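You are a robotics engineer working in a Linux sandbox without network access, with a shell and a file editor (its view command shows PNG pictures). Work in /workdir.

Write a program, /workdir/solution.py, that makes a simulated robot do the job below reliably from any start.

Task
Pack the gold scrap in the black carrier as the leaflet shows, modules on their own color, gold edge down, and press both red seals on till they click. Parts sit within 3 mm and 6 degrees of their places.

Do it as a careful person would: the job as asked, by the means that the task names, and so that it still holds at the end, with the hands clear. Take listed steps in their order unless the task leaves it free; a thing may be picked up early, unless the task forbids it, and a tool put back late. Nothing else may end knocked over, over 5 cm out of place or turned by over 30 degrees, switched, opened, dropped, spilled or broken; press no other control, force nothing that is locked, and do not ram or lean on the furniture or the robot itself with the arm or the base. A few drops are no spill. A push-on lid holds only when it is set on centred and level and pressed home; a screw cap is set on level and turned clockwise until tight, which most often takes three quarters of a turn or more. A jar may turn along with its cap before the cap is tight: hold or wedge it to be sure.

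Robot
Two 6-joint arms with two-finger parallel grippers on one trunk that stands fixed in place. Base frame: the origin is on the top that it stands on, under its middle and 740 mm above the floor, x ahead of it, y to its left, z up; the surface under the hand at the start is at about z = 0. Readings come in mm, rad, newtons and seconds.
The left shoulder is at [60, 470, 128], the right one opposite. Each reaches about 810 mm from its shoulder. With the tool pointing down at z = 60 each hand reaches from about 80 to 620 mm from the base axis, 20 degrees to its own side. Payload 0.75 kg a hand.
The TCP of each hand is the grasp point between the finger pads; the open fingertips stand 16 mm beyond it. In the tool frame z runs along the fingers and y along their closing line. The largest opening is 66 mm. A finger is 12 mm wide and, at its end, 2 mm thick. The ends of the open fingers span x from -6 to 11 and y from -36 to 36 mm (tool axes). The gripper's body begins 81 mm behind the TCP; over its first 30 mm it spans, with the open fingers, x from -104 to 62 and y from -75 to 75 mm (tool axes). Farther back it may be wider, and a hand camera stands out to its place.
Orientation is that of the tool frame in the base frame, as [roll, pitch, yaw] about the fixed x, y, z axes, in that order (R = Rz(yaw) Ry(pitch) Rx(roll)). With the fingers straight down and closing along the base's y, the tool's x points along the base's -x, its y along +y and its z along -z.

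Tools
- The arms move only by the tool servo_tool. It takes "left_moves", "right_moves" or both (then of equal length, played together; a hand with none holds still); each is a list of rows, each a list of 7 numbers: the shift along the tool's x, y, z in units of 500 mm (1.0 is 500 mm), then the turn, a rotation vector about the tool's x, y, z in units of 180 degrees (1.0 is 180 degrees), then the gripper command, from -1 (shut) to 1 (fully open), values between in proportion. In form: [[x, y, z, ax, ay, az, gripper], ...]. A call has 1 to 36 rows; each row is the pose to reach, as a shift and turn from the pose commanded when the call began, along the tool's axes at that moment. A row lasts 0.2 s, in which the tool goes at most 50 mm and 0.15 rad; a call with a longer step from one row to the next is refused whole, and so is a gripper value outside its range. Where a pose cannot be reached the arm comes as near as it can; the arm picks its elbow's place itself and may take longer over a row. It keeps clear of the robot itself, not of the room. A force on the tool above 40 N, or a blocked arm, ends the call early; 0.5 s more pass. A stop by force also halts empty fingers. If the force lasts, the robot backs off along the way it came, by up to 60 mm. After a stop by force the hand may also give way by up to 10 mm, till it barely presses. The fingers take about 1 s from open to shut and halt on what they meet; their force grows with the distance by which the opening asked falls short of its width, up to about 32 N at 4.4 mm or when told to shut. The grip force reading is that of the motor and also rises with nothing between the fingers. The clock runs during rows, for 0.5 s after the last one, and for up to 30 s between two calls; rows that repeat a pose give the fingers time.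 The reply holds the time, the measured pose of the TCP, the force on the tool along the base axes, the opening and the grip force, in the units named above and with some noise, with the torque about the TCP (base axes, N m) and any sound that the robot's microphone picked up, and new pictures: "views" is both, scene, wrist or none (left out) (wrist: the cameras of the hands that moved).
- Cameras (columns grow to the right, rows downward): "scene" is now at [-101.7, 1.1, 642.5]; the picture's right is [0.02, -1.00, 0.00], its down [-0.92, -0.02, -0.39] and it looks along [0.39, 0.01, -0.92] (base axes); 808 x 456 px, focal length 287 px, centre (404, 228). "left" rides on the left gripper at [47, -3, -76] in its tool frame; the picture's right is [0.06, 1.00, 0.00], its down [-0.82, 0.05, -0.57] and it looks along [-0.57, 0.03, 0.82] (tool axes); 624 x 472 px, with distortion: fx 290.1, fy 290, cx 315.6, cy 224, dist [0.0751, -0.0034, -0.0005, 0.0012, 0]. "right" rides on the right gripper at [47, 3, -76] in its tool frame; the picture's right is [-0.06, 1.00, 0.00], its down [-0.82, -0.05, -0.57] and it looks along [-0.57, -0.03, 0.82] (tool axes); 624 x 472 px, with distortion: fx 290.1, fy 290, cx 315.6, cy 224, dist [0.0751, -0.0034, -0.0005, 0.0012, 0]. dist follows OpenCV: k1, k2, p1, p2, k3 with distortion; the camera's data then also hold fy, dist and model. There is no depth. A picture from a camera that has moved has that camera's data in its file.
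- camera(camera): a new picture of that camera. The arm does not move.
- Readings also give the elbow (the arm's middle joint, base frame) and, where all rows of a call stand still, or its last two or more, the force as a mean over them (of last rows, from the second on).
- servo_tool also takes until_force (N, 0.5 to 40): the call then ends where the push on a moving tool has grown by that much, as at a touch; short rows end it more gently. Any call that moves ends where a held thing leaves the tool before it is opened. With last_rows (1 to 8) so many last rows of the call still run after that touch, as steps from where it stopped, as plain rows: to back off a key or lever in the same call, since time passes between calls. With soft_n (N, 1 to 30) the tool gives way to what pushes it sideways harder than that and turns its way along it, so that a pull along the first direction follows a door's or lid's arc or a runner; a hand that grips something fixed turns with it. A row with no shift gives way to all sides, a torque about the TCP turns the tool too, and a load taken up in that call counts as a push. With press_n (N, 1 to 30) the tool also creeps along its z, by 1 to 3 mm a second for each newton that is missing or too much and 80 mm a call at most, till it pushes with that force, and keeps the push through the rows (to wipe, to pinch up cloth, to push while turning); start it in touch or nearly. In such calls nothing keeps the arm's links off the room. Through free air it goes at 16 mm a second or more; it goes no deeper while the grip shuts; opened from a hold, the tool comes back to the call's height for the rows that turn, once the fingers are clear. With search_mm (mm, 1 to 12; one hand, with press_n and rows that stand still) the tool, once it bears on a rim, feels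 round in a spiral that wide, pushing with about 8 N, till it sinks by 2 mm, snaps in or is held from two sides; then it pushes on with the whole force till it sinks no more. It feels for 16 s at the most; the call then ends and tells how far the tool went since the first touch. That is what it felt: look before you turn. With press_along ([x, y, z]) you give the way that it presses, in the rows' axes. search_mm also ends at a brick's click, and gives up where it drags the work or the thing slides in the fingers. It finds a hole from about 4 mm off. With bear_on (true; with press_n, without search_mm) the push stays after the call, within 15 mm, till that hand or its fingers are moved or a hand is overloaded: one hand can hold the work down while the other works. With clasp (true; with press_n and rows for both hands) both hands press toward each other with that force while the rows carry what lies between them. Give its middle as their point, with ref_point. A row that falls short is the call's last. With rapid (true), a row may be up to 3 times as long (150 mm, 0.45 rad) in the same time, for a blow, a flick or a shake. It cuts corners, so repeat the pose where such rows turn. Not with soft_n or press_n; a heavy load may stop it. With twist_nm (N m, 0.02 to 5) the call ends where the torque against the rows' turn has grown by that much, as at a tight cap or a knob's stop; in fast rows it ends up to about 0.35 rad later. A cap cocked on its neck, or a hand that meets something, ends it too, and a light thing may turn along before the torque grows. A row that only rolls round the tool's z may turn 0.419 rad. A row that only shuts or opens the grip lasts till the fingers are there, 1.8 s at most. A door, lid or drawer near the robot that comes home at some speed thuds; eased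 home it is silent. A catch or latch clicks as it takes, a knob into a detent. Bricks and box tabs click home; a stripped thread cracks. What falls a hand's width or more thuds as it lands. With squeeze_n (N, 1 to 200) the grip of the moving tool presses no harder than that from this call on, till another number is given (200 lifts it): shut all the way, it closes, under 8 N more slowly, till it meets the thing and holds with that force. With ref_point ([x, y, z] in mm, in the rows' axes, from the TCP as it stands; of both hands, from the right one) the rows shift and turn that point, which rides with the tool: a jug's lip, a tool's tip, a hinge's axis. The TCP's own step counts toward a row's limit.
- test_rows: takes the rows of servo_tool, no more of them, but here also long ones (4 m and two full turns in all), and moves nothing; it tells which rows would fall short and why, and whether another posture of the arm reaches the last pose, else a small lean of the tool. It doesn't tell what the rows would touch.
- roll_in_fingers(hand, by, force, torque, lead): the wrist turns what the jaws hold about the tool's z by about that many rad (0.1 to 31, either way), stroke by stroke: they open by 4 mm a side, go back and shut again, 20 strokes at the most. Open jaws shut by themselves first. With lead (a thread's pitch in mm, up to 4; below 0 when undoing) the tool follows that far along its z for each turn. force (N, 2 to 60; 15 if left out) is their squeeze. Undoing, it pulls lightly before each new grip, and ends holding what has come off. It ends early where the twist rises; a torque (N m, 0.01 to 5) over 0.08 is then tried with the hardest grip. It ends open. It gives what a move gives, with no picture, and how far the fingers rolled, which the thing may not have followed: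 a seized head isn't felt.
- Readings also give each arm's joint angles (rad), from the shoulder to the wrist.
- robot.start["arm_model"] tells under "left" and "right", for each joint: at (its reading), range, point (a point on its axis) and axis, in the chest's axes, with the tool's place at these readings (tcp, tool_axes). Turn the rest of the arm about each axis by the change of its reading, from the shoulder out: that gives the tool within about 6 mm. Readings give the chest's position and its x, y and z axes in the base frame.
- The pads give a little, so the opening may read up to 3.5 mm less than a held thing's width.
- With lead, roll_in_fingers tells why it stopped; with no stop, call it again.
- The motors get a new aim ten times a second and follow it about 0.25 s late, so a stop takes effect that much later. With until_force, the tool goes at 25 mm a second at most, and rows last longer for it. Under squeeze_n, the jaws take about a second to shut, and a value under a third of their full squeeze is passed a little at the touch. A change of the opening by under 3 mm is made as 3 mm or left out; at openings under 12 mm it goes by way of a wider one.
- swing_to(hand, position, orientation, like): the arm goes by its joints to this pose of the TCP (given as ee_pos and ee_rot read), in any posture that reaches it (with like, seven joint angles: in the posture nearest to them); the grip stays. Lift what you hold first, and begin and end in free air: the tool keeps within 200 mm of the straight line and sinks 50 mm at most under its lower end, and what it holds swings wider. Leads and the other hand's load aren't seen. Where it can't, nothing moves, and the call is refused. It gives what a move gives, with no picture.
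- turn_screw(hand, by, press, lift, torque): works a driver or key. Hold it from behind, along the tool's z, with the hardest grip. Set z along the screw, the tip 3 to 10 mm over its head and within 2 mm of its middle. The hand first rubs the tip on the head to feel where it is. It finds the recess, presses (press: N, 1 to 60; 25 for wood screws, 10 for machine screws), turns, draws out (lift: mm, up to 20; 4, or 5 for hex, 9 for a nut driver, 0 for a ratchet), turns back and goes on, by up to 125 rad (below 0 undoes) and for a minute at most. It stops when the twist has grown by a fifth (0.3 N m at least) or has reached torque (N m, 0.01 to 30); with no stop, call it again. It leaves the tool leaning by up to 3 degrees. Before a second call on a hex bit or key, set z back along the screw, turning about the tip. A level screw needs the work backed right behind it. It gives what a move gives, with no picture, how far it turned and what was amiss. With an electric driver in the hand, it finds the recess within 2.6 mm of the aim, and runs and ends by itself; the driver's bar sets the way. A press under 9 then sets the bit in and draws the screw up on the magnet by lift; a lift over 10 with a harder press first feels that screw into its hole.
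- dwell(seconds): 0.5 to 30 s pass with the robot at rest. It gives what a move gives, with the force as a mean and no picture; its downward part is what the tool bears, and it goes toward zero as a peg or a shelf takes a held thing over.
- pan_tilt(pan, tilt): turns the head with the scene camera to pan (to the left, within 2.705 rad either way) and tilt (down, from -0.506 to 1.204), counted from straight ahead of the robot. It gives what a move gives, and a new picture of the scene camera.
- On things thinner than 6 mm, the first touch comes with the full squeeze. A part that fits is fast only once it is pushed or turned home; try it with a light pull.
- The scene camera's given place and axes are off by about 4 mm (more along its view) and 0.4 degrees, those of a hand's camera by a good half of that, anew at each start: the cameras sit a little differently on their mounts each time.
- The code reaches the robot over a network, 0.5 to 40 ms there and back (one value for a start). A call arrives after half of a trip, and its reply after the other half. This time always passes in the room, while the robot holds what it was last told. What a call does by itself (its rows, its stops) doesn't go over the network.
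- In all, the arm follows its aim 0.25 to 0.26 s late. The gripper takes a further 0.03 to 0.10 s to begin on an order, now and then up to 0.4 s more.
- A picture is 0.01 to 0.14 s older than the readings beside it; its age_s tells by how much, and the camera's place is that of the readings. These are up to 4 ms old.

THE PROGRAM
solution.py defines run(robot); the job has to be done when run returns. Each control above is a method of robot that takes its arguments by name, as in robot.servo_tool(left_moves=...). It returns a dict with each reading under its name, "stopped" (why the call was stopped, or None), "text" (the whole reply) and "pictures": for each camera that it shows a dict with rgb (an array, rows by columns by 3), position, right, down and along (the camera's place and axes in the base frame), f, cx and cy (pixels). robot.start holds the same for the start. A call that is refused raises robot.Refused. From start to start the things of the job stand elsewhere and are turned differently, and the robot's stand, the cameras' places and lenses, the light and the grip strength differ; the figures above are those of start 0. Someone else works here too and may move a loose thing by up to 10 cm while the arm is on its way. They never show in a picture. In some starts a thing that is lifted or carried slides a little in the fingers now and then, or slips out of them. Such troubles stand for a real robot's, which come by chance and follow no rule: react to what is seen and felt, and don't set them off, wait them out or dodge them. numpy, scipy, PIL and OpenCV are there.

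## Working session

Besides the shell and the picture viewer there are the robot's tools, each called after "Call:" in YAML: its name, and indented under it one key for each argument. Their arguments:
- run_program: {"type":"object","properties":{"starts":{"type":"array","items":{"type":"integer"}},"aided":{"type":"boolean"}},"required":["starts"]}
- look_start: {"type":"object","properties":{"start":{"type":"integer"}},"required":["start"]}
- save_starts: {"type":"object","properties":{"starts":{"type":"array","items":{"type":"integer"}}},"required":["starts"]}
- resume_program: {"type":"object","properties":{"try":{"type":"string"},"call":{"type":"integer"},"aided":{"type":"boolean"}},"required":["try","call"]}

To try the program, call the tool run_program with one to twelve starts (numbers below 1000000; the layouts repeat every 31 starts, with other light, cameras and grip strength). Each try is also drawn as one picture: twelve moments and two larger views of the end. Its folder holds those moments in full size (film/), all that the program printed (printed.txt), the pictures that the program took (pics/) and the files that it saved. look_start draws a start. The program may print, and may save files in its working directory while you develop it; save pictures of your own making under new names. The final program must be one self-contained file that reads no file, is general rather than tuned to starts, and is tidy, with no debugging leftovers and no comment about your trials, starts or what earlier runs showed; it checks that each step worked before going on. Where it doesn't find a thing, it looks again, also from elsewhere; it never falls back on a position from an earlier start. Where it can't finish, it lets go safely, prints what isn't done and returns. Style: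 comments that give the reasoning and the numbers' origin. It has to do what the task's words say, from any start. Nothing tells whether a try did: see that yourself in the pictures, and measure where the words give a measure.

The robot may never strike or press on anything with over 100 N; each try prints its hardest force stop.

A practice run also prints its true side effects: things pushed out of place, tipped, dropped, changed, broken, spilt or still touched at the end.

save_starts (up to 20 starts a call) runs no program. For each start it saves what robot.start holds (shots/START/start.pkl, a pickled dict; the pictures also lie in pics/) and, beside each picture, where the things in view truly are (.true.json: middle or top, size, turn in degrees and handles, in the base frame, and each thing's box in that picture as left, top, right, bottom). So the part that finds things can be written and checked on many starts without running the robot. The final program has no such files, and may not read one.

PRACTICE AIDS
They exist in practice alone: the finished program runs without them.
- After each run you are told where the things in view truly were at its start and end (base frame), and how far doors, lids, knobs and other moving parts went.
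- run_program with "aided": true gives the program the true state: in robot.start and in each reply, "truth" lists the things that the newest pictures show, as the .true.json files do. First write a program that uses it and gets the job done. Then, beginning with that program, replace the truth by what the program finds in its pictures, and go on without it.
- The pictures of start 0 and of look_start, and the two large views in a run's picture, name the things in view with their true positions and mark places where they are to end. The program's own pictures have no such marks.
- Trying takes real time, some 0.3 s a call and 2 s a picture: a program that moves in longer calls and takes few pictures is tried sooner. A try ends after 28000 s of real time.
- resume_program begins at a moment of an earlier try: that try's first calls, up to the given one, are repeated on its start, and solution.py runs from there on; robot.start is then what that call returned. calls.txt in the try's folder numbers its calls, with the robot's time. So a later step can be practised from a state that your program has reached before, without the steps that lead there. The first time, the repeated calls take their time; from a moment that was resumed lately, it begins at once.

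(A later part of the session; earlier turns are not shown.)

```bash
cd /workdir && cat src/s3_vision.py src/s3b_hunt.py
```

```text
# ----------------------------------------------------------------------------
# Estimation
# ----------------------------------------------------------------------------
# Standard deviations of a pose: x, y, z, then turns about x, y, z.
RESTING = np.array([6, 6, 0.2, 0.001, 0.001, 0.08])     # on a level support, place roughly known
LEVEL = np.array([8, 8, 8, 0.005, 0.005, 0.08])         # the same at an unknown height
ASKEW = np.array([2, 2, 2, 0.1, 0.1, 0.1])              # found by a search in several pictures
PUSHED = np.array([6, 6, 0, 0, 0, 0.08])                # added when a thing may have been moved
FIXED = np.full(6, 1e-4)
CHANCE = 0.3        # so much of a wrong outline meets edges by chance; what is hidden counts as much


class Filter:
    """One Gaussian over all unknowns, which come in blocks of six."""

    def __init__(self, like=None):
        self.x, self.P = (like.x.copy(), like.P.copy()) if like else (np.zeros(0), np.zeros((0, 0)))

    def add(self, sigma):
        block = np.arange(6) + len(self.x)
        self.x, self.P = np.pad(self.x, (0, 6)), np.pad(self.P, (0, 6))
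        self.loosen(block, sigma)
        return block

    def loosen(self, block, sigma):
        """Add doubt: six deviations, or rows that each give one direction."""
        rows = np.diag(sigma) if np.ndim(sigma) == 1 else sigma
        self.P[np.ix_(block, block)] += rows.T @ rows

    def forget(self, block, sigma, keep=0.0):
        self.x[block] *= keep
        self.P[block] *= keep
        self.P[:, block] *= keep
        self.loosen(block, np.multiply(sigma, np.sqrt(1 - keep ** 2)))

    def accept(self, fit):
        prior = self.P[np.ix_(fit.active, fit.active)]
        gain = np.linalg.solve(prior, self.P[fit.active]).T
        self.x = self.x + gain @ (fit.x - self.x)[fit.active]
        self.P = self.P - gain @ (prior - fit.covariance) @ gain.T
        self.P = (self.P + self.P.T) / 2


class Thing:
    """Something with a shape, on the table or riding on a parent (an arm or the carrier)."""

    def __init__(self, kalman, kind, T, sigma=RESTING, parent=None):
        self.kalman, self.kind, self.shape = kalman, kind, SHAPES[kind]
        self.block = kalman.add(sigma)
        self.base, self.parent = T, parent
        self.packed = self.lost = False

    def put(self, T, sigma, parent=None):
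        self.base, self.parent = T, parent
        self.kalman.forget(self.block, sigma)

    def local(self, x=None):
        return nudged(self.base, (self.kalman.x if x is None else x)[self.block])

    def world(self, x=None):
        return self.local(x) if self.parent is None else self.parent.world(x) @ self.local(x)

    def centre(self, x=None):
        return apply(self.world(x), self.shape.boxes[0, :3])

    def unknowns(self):
        return self.block if self.parent is None else np.r_[self.block, self.parent.unknowns()]


def hidden(points, eye, boxes, grow):
    """Which points have one of the boxes between them and the eye."""
    ray = eye - points
    ray[abs(ray) < 1e-9] = 1e-9
    half = boxes[:, 3:] + grow
    a = (boxes[:, :3] - half - points[:, None]) / ray[:, None]
    b = (boxes[:, :3] + half - points[:, None]) / ray[:, None]
    enter, leave = np.minimum(a, b).max(2), np.maximum(a, b).min(2)
    return ((enter < leave) & (leave * norm(ray)[:, None] > 3) & (enter < 1)).any(1)


def camera_pose(picture):
    axes = np.array([picture["right"], picture["down"], picture["along"]]).T
    return pose(Rotation.from_matrix(axes).as_matrix(), picture["position"])


class View:
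    """A picture, the camera's pose as a function of the unknowns, and the hands that may be in the way."""

    def __init__(self, picture, placed, unknowns, hands=()):
        self.hands = list(hands)
        self.rgb = picture["rgb"].astype(np.float32)
        self.focal = np.array([picture["f"], picture.get("fy", picture["f"])])
        self.centre = np.array([picture["cx"], picture["cy"]])
        self.dist = picture.get("dist", np.zeros(5))
        self.world, self.unknowns = placed, unknowns
        self.free = np.ones(self.rgb.shape[:2], np.uint8)

    def project(self, points):
        xy = points[..., :2] / np.maximum(points[..., 2:], 1)
        x, y = xy[..., 0], xy[..., 1]
        k1, k2, p1, p2 = self.dist[:4]
        r = np.minimum(x * x + y * y, 6)
        skew = np.stack([2 * p1 * x * y + p2 * (r + 2 * x * x), p1 * (r + 2 * y * y) + 2 * p2 * x * y], -1)
        return (xy * (1 + k1 * r + k2 * r * r)[..., None] + skew) * self.focal + self.centre

    def sample(self, image, uv, border=cv2.BORDER_REPLICATE):
        count = uv.size // 2
        table = np.resize(np.clip(uv, -1e4, 1e4).astype(np.float32), (count // 512 + 1, 512, 2))   # for remap's size limit
        values = cv2.remap(image, table, None, cv2.INTER_LINEAR, borderMode=border)
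        return values.reshape(-1, *image.shape[2:])[:count].reshape(uv.shape[:-1] + image.shape[2:])

    @functools.lru_cache(12)
    def logs(self, blur):
        return np.log(cv2.GaussianBlur(self.rgb, (0, 0), blur) + 8)

    def mask_fingers(self, mount, width):
        for side in (-1, 1):
            outline = np.vstack([np.linspace(a, b, 12) for a, b in zip(FINGER, FINGER[1:])])
            outline = np.vstack([[27, 60, -44], [27, 14, -44], outline])
            uv = self.project(apply(inv(mount), (outline + (0, width / 2, 0)) * (1, side, 1)))
            far = self.centre[0] + side * 700
            polygon = np.vstack([[far, uv[0, 1]], uv, [uv[-1, 0], 700], [far, 700]])
            cv2.fillPoly(self.free, [np.round(polygon).astype(np.int32)], 0)
        self.free = cv2.erode(self.free, np.ones((7, 7), np.uint8))

    def without(self, placed_boxes):
        """A copy in which these boxes are masked like the fingers."""
        view = copy.copy(self)
        view.free = self.free.copy()
        for T, box in placed_boxes:
            corners = apply(inv(self.world()) @ T, box[:3] + (box[3:] + 1) * CUBE)
            if corners[:, 2].min() > 20:
                cv2.fillConvexPoly(view.free, cv2.convexHull(np.round(self.project(corners)).astype(np.int32)), 0)
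        return view

    def outline(self, shape, X, others=(), masked=True):
        """The edge samples that should show at pose X in the camera's frame; pixels; outward normals."""
        rows = shape.samples
        eye = inv(X)[:3, 3]
        back = eye - rows[:, :3]
        rows = rows[((rows[:, 6:9] * back).sum(1) > 0) != ((rows[:, 9:12] * back).sum(1) > 0)]
        points = apply(X, rows[:, :3])
        uv = self.project(points)
        size = np.array(self.free.shape[::-1])
        keep = (points[:, 2] > 20) & (uv > 3).all(1) & (uv < size - 4).all(1)
        if masked:
            pixel = np.clip(np.round(uv).astype(int), 0, size - 1)
            keep &= self.free[pixel[:, 1], pixel[:, 0]] > 0
        if keep.any() and len(shape.boxes):
            keep[keep] = ~hidden(rows[keep, :3], eye, shape.boxes, -0.4)
        for Y, boxes in others:
            if keep.any():
                keep[keep] = ~hidden(apply(inv(Y), points[keep]), inv(Y)[:3, 3], boxes, 0.6)
        rows, uv = rows[keep], uv[keep]
        along = unit(self.project(apply(X, rows[:, :3] + 0.05 * rows[:, 3:6])) - uv)
        normal = np.c_[along[:, 1], -along[:, 0]]
        out = self.project(apply(X, rows[:, :3] + 0.05 * rows[:, 12:15])) - uv
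        return rows, uv, normal * np.sign((out * normal).sum(1))[:, None]

    def edges(self, uv, normal, tint, reach):
        """How far along each normal the tint falls most, in pixels, and by how much it falls."""
        steps = np.arange(-reach - 4, reach + 4.1, 0.5)
        line = uv[:, None] + steps[:, None] * normal[:, None]
        along = np.c_[-normal[:, 1], normal[:, 0]][:, None]
        profile = sum(self.sample(self.rgb, line + d * along) for d in (-1.3, 0, 1.3)) / 3
        smooth = gaussian_filter1d(profile, 1.5, axis=1)
        level = (np.log(smooth + 8) * tint[:, None]).sum(2)
        fall = np.minimum(level[:, 5:-11] - level[:, 11:-5], 1.0) * (1 - 0.3 * (steps[8:-8] / reach) ** 2)
        i, k = np.arange(len(uv)), fall.argmax(1) + 8
        # The logarithm would pull a blurred edge to its darker side, so the fine place comes
        # from the plain colour difference between the two sides.
        contrast = smooth[i, k - 4] - smooth[i, k + 4]
        slope = -(gaussian_filter1d(profile, 1.6, axis=1, order=1) * contrast[:, None]).sum(2)
        near = k[:, None] + np.arange(-3, 4)
        k = near[i, slope[i[:, None], near].argmax(1)]
        a, b, c = slope[i, k - 1], slope[i, k], slope[i, k + 1]
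        fine = np.clip(0.5 * (a - c) / np.minimum(a - 2 * b + c, -1e-6), -1, 1)
        return steps[k] + 0.5 * fine, fall.max(1) * ((b >= a) & (b >= c))

    def table_colour(self):
        logs, valid, _ = self.from_above(TABLE_MIDDLE, 400, 8)
        logs = logs[valid] if valid.sum() > 50 else np.log(self.rgb[::8, ::8] + 8).reshape(-1, 3)
        colours = np.c_[logs[:, 0] - logs[:, 1], logs[:, 2] - logs[:, 1], logs.mean(1)]
        colours = colours[colours[:, 2] >= np.median(colours[:, 2])]    # the table is bright,
        colours = colours[colours[:, 1] <= np.median(colours[:, 1])]    # and yellower than paper or the lid
        return np.median(colours, 0)

    def likeness(self, shape, logs):
        """From 0 to 1: how much these log colours are like the shape's."""
        colours = np.stack([logs[..., 0] - logs[..., 1], logs[..., 2] - logs[..., 1], logs.mean(2)], -1)
        return np.exp(-0.5 * (((colours - self.table_colour() - shape.colour) / shape.spread) ** 2).sum(2))

    def from_above(self, middle, radius, cell):
        """The picture laid out on the level plane through middle: log colours, validity, points."""
        span = np.arange(-int(radius / cell), int(radius / cell) + 1) * cell
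        grid = middle + np.stack([*np.meshgrid(span, span), np.zeros((len(span),) * 2)], -1)
        points = apply(inv(self.world()), grid)
        uv = self.project(points)
        blur = 0.5 * cell * self.focal[0] / norm(middle - self.world()[:3, 3])
        colours = self.sample(cv2.GaussianBlur(self.rgb, (0, 0), max(blur, 0.5)), uv)
        valid = (self.sample(self.free, uv, cv2.BORDER_CONSTANT) > 0) & (points[..., 2] > 20)
        return np.log(colours + 8), valid, grid


class Fit:
    """The unknowns that best explain a thing's edges in a picture, given what was known before."""

    def __init__(self, kalman, view, thing, around, guess=None):
        self.view, self.thing, self.x = view, thing, kalman.x.copy()
        self.active = np.unique(np.r_[view.unknowns, thing.unknowns()])
        self.prior_x, self.covariance = kalman.x[self.active], kalman.P[np.ix_(self.active, self.active)]
        self.prior = np.linalg.inv(self.covariance)
        self.hits = self.share = self.evidence = self.expected = self.surprise = 0
        shape = thing.shape
        if thing.kind == "lid" and any(t.kind == "carrier" and norm((t.centre() - thing.centre())[:2]) < 100 for t in around):
            shape = SHAPES["lid over carrier"]
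        if guess is not None:
            self.solve(*view.outline(shape, inv(view.world()) @ guess), 1000)
        # From a guess or from a wide search, edges are sought ever closer (in pixels).
        for reach in (None, 4, 3, 2, 2) if guess is None else (10, 7, 5, 4, 3, 2, 2):
            others = [(inv(view.world(self.x)) @ t.world(self.x), t.shape.boxes)
                      for t in around + view.hands if t is not thing]
            rows, uv, normal = view.outline(shape, self.relative(self.x), others, thing.kind != "fingers")
            self.expected = len(rows)
            if len(rows) < 6:
                return
            if reach is None:
                every = len(rows) // 130 + 1
                self.search(rows[::every], uv[::every], normal[::every], self.unclaimed(around))
                continue
            offset, fall = view.edges(uv, normal, rows[:, 15:18], reach)
            clear = fall > 0.06             # about three times the grain of a dim picture
            miss = self.solve(rows[clear], (uv + offset[:, None] * normal)[clear], normal[clear], reach)
        hit = abs(miss) < 0.9
        self.hits = int(hit.sum())
        self.share = self.hits / (self.expected + 3)    # a mere scrap of outline counts less
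        line = rows[:, 18].astype(int)                  # in the evidence, short and long lines weigh alike
        self.evidence = (np.minimum(fall, 0.3) / 0.3 / np.bincount(line)[line])[clear][hit].sum()
        self.evidence -= CHANCE * len(set(line))
        moved = self.x[self.active] - self.prior_x
        self.surprise = np.sqrt(moved @ self.prior @ moved)

    def unclaimed(self, around):
        """Where the picture's edges may be this thing's: not on the fingers, nor on the next module's rim."""
        free = self.view.free | (self.thing.kind == "fingers")
        for other in around:
            if other is not self.thing and other.kind in MODULES and self.thing.kind in MODULES:
                rim = np.linspace((-MODULE_HALF, 0, MODULE_HEIGHT), (MODULE_HALF, 0, MODULE_HEIGHT), 12)
                rim = apply(inv(self.view.world(self.x)) @ other.world(self.x), rim)
                cv2.polylines(free, [np.round(self.view.project(rim[rim[:, 2] > 20])).astype(np.int32)], False, 0, 7)
        return free

    def search(self, rows, uv, normal, free):
        """Try poses all over the filter's doubt, breed from those that lie on edges, and keep the best."""
        chain, X = self.chain(), self.relative(self.x)
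        doubt = chain @ self.covariance @ chain.T
        root = np.linalg.cholesky(doubt + 1e-14 * np.eye(6))
        pixels = self.misses(rows, uv, normal)[1] @ root        # how far one deviation moves each sample
        if norm(pixels).max() < 1:
            return
        line = rows[:, 18].astype(int)
        weight = np.bincount(line)[line] ** -0.5
        points, random = rows[:, :3] @ X[:3, :3].T, np.random.default_rng(0)
        tries = np.vstack([np.zeros(6), 1.4 * random.normal(size=(1500, 6))])
        for blur in (2.4, 1.6, 1.0, 0.7):
            d = tries @ root.T
            turned = np.einsum("nij,kj->nki", Rotation.from_rotvec(d[:, 3:]).as_matrix(), points)
            at = self.view.project(turned + (X[:3, 3] + d[:, :3])[:, None])
            logs, step = self.view.logs(blur), 1.5 * blur * normal
            fall = ((self.view.sample(logs, at - step) - self.view.sample(logs, at + step)) * rows[:, 15:18]).sum(2)
            merit = (np.clip(fall / 0.3, 0, 1) - CHANCE) * self.view.sample(free, at, cv2.BORDER_CONSTANT)
            # Three deviations from the expected pose must be paid for with a tenth of the outline.
            score = merit @ weight / weight.sum() - (tries ** 2).sum(1) / 90
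            best = tries[np.argsort(-score)[:20]]
            spread = np.linalg.cholesky(np.linalg.inv(4 * np.eye(6) + pixels.T @ pixels / len(rows) / (blur / 2) ** 2))
            tries = np.vstack([best, np.repeat(best, 25, 0) + random.normal(size=(500, 6)) @ spread.T])
        self.x[self.active] += self.covariance @ chain.T @ np.linalg.solve(doubt, root @ best[0])

    def relative(self, x):
        return inv(self.view.world(x)) @ self.thing.world(x)

    def chain(self):
        """How the thing's pose before the camera changes with each unknown."""
        X = self.relative(self.x)
        return np.array([gap(self.relative(self.x + d), X) for d in np.eye(len(self.x))[self.active] * 1e-5]).T * 1e5

    def misses(self, rows, uv, normal):
        """How far the model's edges lie beyond the found ones, and how that changes with the pose."""
        X = self.relative(self.x)
        points = apply(X, rows[:, :3])
        miss = ((self.view.project(points) - uv) * normal).sum(1)
        by_point = np.stack([((self.view.project(points + d) - uv) * normal).sum(1) - miss
                             for d in np.eye(3) * 1e-3], 1) * 1e3
        return miss, np.c_[by_point, np.cross(points - X[:3, 3], by_point)]

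    def solve(self, rows, uv, normal, reach):
        chain = self.chain()
        line = rows[:, 18].astype(int)
        # Grain is 0.3 px a sample; light and blur shift a whole line by some 0.25 px.
        variance = 0.3 ** 2 + 0.25 ** 2 * np.bincount(line, minlength=1)[line]
        for tighter in (1, 2, 3, 4):
            miss, jacobian = self.misses(rows, uv, normal)
            jacobian = jacobian @ chain
            weight = 1 / (1 + (miss * tighter / (1.5 * reach)) ** 2) ** 2 / variance
            self.covariance = np.linalg.inv(self.prior + jacobian.T @ (jacobian * weight[:, None]))
            self.x[self.active] -= self.covariance @ (self.prior @ (self.x[self.active] - self.prior_x)
                                                      + jacobian.T @ (weight * miss))
        return miss


def seeds(view, shape, height, around):
    """Where, on the level plane at this height, the shape's colour is densest; the best first."""
    cell = 2.0
    logs, valid, grid = view.from_above(TABLE_MIDDLE + height * UP, TABLE_Y, cell)
    valid &= (grid[..., 0] > TABLE_X[0]) & (grid[..., 0] < TABLE_X[1]) & (abs(grid[..., 1]) < TABLE_Y)
    size = max(3, int(shape.blob / cell))
    density = cv2.GaussianBlur(view.likeness(shape, logs) * valid, (0, 0), size / 3.5)
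    peaks = (density == maximum_filter(density, size // 2 + 1)) & (density > 0.08)
    points = grid[peaks][np.argsort(-density[peaks])]
    eye = view.world()[:3, 3]
    for thing in around:
        back = inv(thing.world())
        points = points[~hidden(apply(back, points), apply(back, eye), thing.shape.boxes, -1.0)]
    return points


def match(view, shape, seed, turns, radius):
    """Slide the shape's outline, in each of these orientations, round a seed: best (score, pose)."""
    camera = view.world()
    eye = camera[:3, 3]
    cell = max(norm(seed - eye) / view.focal[0], shape.extent / 120, radius / 60)
    reach = int(radius / cell)
    logs, valid, _ = view.from_above(seed, radius + 1.7 * shape.extent + 8 * cell, cell)
    middle, levels, best = len(valid) // 2, {}, (0.0, shift(*seed) @ turns[0] @ shift(*-shape.anchor))

    def window(image, at):
        return image[at[1] - reach:at[1] + reach + 1, at[0] - reach:at[0] + reach + 1]

    def lay(points):
        return (eye + (points - eye) * ((seed[2] - eye[2]) / (points[:, 2] - eye[2]))[:, None] - seed)[:, :2] / cell

    for rotation in turns:
        T = shift(*seed) @ rotation @ shift(*-shape.anchor)
        rows, _, _ = view.outline(shape, inv(camera) @ T, masked=False)
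        rows = rows[::len(rows) // 120 + 1]
        at = lay(apply(T, rows[:, :3]))
        along = unit(lay(apply(T, rows[:, :3] + 0.05 * rows[:, 3:6])) - at)
        normal = np.c_[along[:, 1], -along[:, 0]]
        normal *= np.sign(((lay(apply(T, rows[:, :3] + 0.05 * rows[:, 12:15])) - at) * normal).sum(1))[:, None]
        ends = np.round(np.stack([at - 1.1 * normal, at + 1.8 * normal], 1)).astype(int) + middle
        score = np.zeros((2 * reach + 1,) * 2, np.float32)
        for (inner, outer), tint in zip(np.clip(ends, reach, 2 * middle - reach), rows[:, 15:18]):
            key = tint.tobytes()
            if key not in levels:
                levels[key] = np.where(valid, logs @ tint.astype(np.float32), np.nan) / shape.contrast
            fall = window(levels[key], inner) - window(levels[key], outer)
            score += np.fmin(np.fmax(fall, 0), 1)           # what the fingers hide counts nothing
        row, column = np.unravel_index(score.argmax(), score.shape)
        if score.max() / (len(rows) + 3) > best[0]:
            best = (score.max() / (len(rows) + 3), shift((column - reach) * cell, (row - reach) * cell) @ T)
    return best


def align(view, shape, T, radius, span):
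    """The best match within radius of pose T and span degrees about the upright: coarse, then fine."""
    step = min(15.0, 500 / shape.extent)                    # turns the outline's ends by about 9 mm
    for _ in range(2):
        angles = np.arange(-(span // step), span // step + 1) * step * DEG
        turns = [turn(2, a) @ pose(T[:3, :3]) for a in angles]
        score, T = match(view, shape, apply(T, shape.anchor), turns, radius)
        radius, span, step = 8 + 0.2 * radius, min(span, step), step / 3
    return score, T


class Hunt:
    """The search, in several pictures at once, for a thing that may have fallen and may lie anyhow."""
    CELL, SIZE = 4.0, np.array([71, 71, 24])        # a grid over 28 x 28 x 9 cm

    def __init__(self, thing, others, middle):
        self.thing, self.shape, self.others, self.views = thing, thing.shape, others, []
        self.twins = [t for t in others if t.shape.colour == thing.shape.colour]
        self.corner = np.r_[middle[:2] - self.CELL * (self.SIZE[:2] // 2), 0]
        self.cells = self.corner + self.CELL * np.indices(self.SIZE).reshape(3, -1).T
        self.colour = np.zeros(len(self.cells))     # for each cell, the pictures' votes that the thing is there
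        self.random = np.random.default_rng(0)
        self.rows = self.shape.samples[::len(self.shape.samples) // 300 + 1]
        self.aspects = unit(self.random.normal(size=(200, 3)))      # from each, the body hides some of its edges
        self.exposed = ~np.array([hidden(self.rows[:, :3], 1e3 * way, self.shape.boxes, -0.4) for way in self.aspects])

    def cell(self, points):
        index = np.clip(np.round((points - self.corner) / self.CELL).astype(int), 0, self.SIZE - 1)
        return index @ (self.SIZE[1] * self.SIZE[2], self.SIZE[2], 1)

    def add(self, view):
        """Take in a picture.  It has no vote where known things hide a cell or account for the colour."""
        eye, seen = view.world()[:3, 3], np.ones(len(self.cells), bool)
        for other in self.others:
            back = inv(other.world())
            seen &= ~hidden(apply(back, self.cells), apply(back, eye), other.shape.boxes, -0.5)
        stripes = [(t.world(), np.array([SLOT_X[1 + 3 * MODULES.index(self.thing.kind)], 0, FLOOR, 27, 51, 0]))
                   for t in self.others if t.kind == "carrier" and self.thing.kind in MODULES]
        unclaimed = view.without([(t.world(), t.shape.boxes[0]) for t in self.twins] + stripes).free
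        likeness = cv2.GaussianBlur(view.likeness(self.shape, view.logs(0.7)), (0, 0), 2)
        uv = view.project(apply(inv(view.world()), self.cells))
        self.colour += seen * view.sample((np.minimum(2 * likeness, 1) - 0.4) * unclaimed, uv, cv2.BORDER_CONSTANT)
        self.views.append((view, seen))

    def densest(self):
        """The place, low over the table, with the most of the thing's colour; None if there is hardly any."""
        votes = gaussian_filter(np.maximum(self.colour, 0).reshape(self.SIZE), 1.5).ravel() * (self.cells[:, 2] < 30)
        return self.cells[votes.argmax()] if votes.max() > 0.2 * len(self.views) else None

    def colour_merit(self, poses):
        return self.colour[self.cell(apply_each(poses, self.shape.core))].mean(1) / len(self.views)

    def edge_merit(self, poses, blur):
        """How much of the outline, in each of these poses, lies on edges in the pictures."""
        rows, total = self.rows, np.zeros(len(poses))
        line = rows[:, 18].astype(int)
        weight = np.bincount(line)[line] ** -0.5
        for view, seen in self.views:
            back, logs = inv(view.world()), view.logs(blur)
            eyes = np.einsum("nji,nj->ni", poses[:, :3, :3], view.world()[:3, 3] - poses[:, :3, 3])
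            first, second = (eyes @ rows[:, i:i + 3].T > (rows[:, :3] * rows[:, i:i + 3]).sum(1) for i in (6, 9))
            n, k = ((first != second) & self.exposed[(eyes @ self.aspects.T).argmax(1)]).nonzero()
            points, along, out = (np.einsum("nij,nj->ni", poses[n, :3, :3], rows[k, i:i + 3]) for i in (0, 3, 12))
            points += poses[n, :3, 3]
            uv = view.project(apply(back, points))
            along, out = (view.project(apply(back, points + 0.05 * d)) - uv for d in (along, out))
            normal = unit(np.c_[along[:, 1], -along[:, 0]])
            step = 1.5 * blur * normal * np.sign((out * normal).sum(1))[:, None]
            fall = ((view.sample(logs, uv - step) - view.sample(logs, uv + step)) * rows[k, 15:18]).sum(1)
            shows = seen[self.cell(points)] * view.sample(view.free, uv, cv2.BORDER_CONSTANT)
            total += np.bincount(n, (np.clip(fall / 0.3, 0, 1) - CHANCE) * shows * weight[k], len(poses))
        return total / len(self.views)

    def possible(self, poses):
        """Whether these poses keep the thing above the table and out of its twins."""
        box = self.shape.boxes[0]
        allowed = apply_each(poses, box[:3] + box[3:] * CUBE)[..., 2].min(1) > -5
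        for twin in self.twins:
            core = apply_each(inv(twin.world()) @ poses, self.shape.core)
            allowed &= (abs(core - box[:3]) < box[3:] + 2).all(2).mean(1) < 0.3
        return allowed

    def mutated(self, poses, sigma, leaps=0.0):
        """Shifted and turned by about sigma mm; a share of them leap to where they look much alike."""
        box, count, random = self.shape.boxes[0], len(poses), self.random
        lever = np.sqrt((box[3:] ** 2).sum() - box[3:] ** 2)
        d = sigma * random.normal(size=(count, 6)) * (random.random((count, 6)) < 0.6) / np.r_[1, 1, 1, lever]
        leap = random.random(count) < leaps
        d[leap, 0] += PITCH * random.integers(-1, 2, leap.sum()) * (self.thing.kind in MODULES)
        d[leap, 3] += np.pi * random.choice([0, 0, 1, 1, 0.5, -0.5, 0.2, -0.2], leap.sum())
        return poses @ turned_about(Rotation.from_rotvec(d[:, 3:]), box[:3], box[:3] + d[:, :3])

    def evolve(self, poses, merit, sigma, children, keep, leaps=0.0):
        """Each pose gives way to its best mutation; the best of these are kept, but no two alike."""
        brood = np.concatenate([poses] + [self.mutated(poses, sigma, leaps) for _ in range(children)])
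        scores = np.where(self.possible(brood), merit(brood), -np.inf).reshape(children + 1, -1)
        poses = brood.reshape(children + 1, -1, 4, 4)[scores.argmax(0), np.arange(len(poses))]
        order = np.argsort(-scores.max(0))[:np.isfinite(scores.max(0)).sum()]
        marks = apply_each(poses[order], [(0, 0, 0), (0, 0, 20), (self.shape.extent * (self.shape.period > 90), 0, 0)])
        return poses[order[np.sort(np.unique(np.round(marks / 7), axis=0, return_index=True)[1])[:keep]]]

    def search(self, last):
        """The likeliest poses: from where the colour is, or from under its last pose, to where the edges fit."""
        count, random, core = 100000, self.random, self.shape.core
        odds = np.maximum(self.colour, 0.01) ** 4
        poses = turned_about(Rotation.random(count, random), core[random.integers(0, len(core), count)],
                             self.cells[random.choice(len(odds), count, p=odds / odds.sum())])
        for sigma, children, keep in ((0, 0, 5000), (6, 12, 2500), (3, 12, 1200)):
            poses = self.evolve(poses, self.colour_merit, sigma, children, keep)
        below = np.array([raised(flattened(last), height) for height in np.linspace(0, 40, 1500)])
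        poses = np.concatenate([poses, self.mutated(below, 7)])
        for blur, sigma, children, keep in ((3, 4, 6, 600), (3, 3, 12, 300), (2.2, 2.5, 20, 150), (1.6, 2, 30, 80),
                                            (1.6, 1.4, 40, 40), (1.1, 1, 60, 20), (1.1, 0.6, 80, 10), (0.8, 0.4, 100, 4)):
            poses = self.evolve(poses, lambda P: self.edge_merit(P, blur) + 4 * self.colour_merit(P),
                                sigma, children, keep, 0.3)
        return poses

    def refined(self, kalman, T, doubt):
        """(evidence, share of its outline that is found, pose, filter) of a fit to all the pictures."""
        trial, fits = Filter(kalman), []
        trial.forget(self.thing.block, doubt)
        self.thing.base, self.thing.parent = T, None
        for view, _ in self.views:
            fits.append(Fit(trial, view, self.thing, self.others))
            trial.accept(fits[-1])
        share = sum(fit.hits for fit in fits) / (sum(fit.expected for fit in fits) + 30)
        return sum(fit.evidence - fit.surprise / 10 for fit in fits), share, self.thing.local(trial.x), trial

    def settled(self, T):
        """A pose that is level, or on the table, as far as the cameras can tell is made exactly so; its doubt."""
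        if self.thing.kind == "bar" and T[2, 2] < 0:        # it is the same upside down
            T = T @ shift(z=BAR_HEIGHT) @ turn(0, np.pi)
        if self.shape.period == 1:      # a round one: any side of it may be called the lowest
            T = T @ turn(2, np.arctan2(T[2, 1], T[2, 0]))
        box, axis = self.shape.boxes[0], abs(T[2, :3]).argmax()
        upward = T[:3, axis] * np.sign(T[2, axis])
        level = turned_about(Rotation.from_rotvec([np.cross(upward, UP)]), *[apply(T, box[:3])] * 2)[0] @ T
        corners = box[:3] + box[3:] * CUBE
        if abs(apply(level, corners) - apply(T, corners))[:, 2].max() > 2:
            return T, ASKEW
        lowest = apply(level, self.shape.surface())[:, 2].min()
        return (raised(level, -lowest), np.minimum(ASKEW, RESTING)) if lowest < 2.5 else (level, np.minimum(ASKEW, LEVEL))

    def conclude(self, kalman, last):
        """Place the thing where the pictures agree on it; whether they do."""
        _, share, T, _ = max((self.refined(kalman, T, ASKEW) for T in self.search(last)), key=lambda result: result[0])
        if share < 0.5:
            self.thing.put(last, ASKEW)
            return False
        trial = self.refined(kalman, *self.settled(T))[3]
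        kalman.x, kalman.P = trial.x, trial.P
        return True
```

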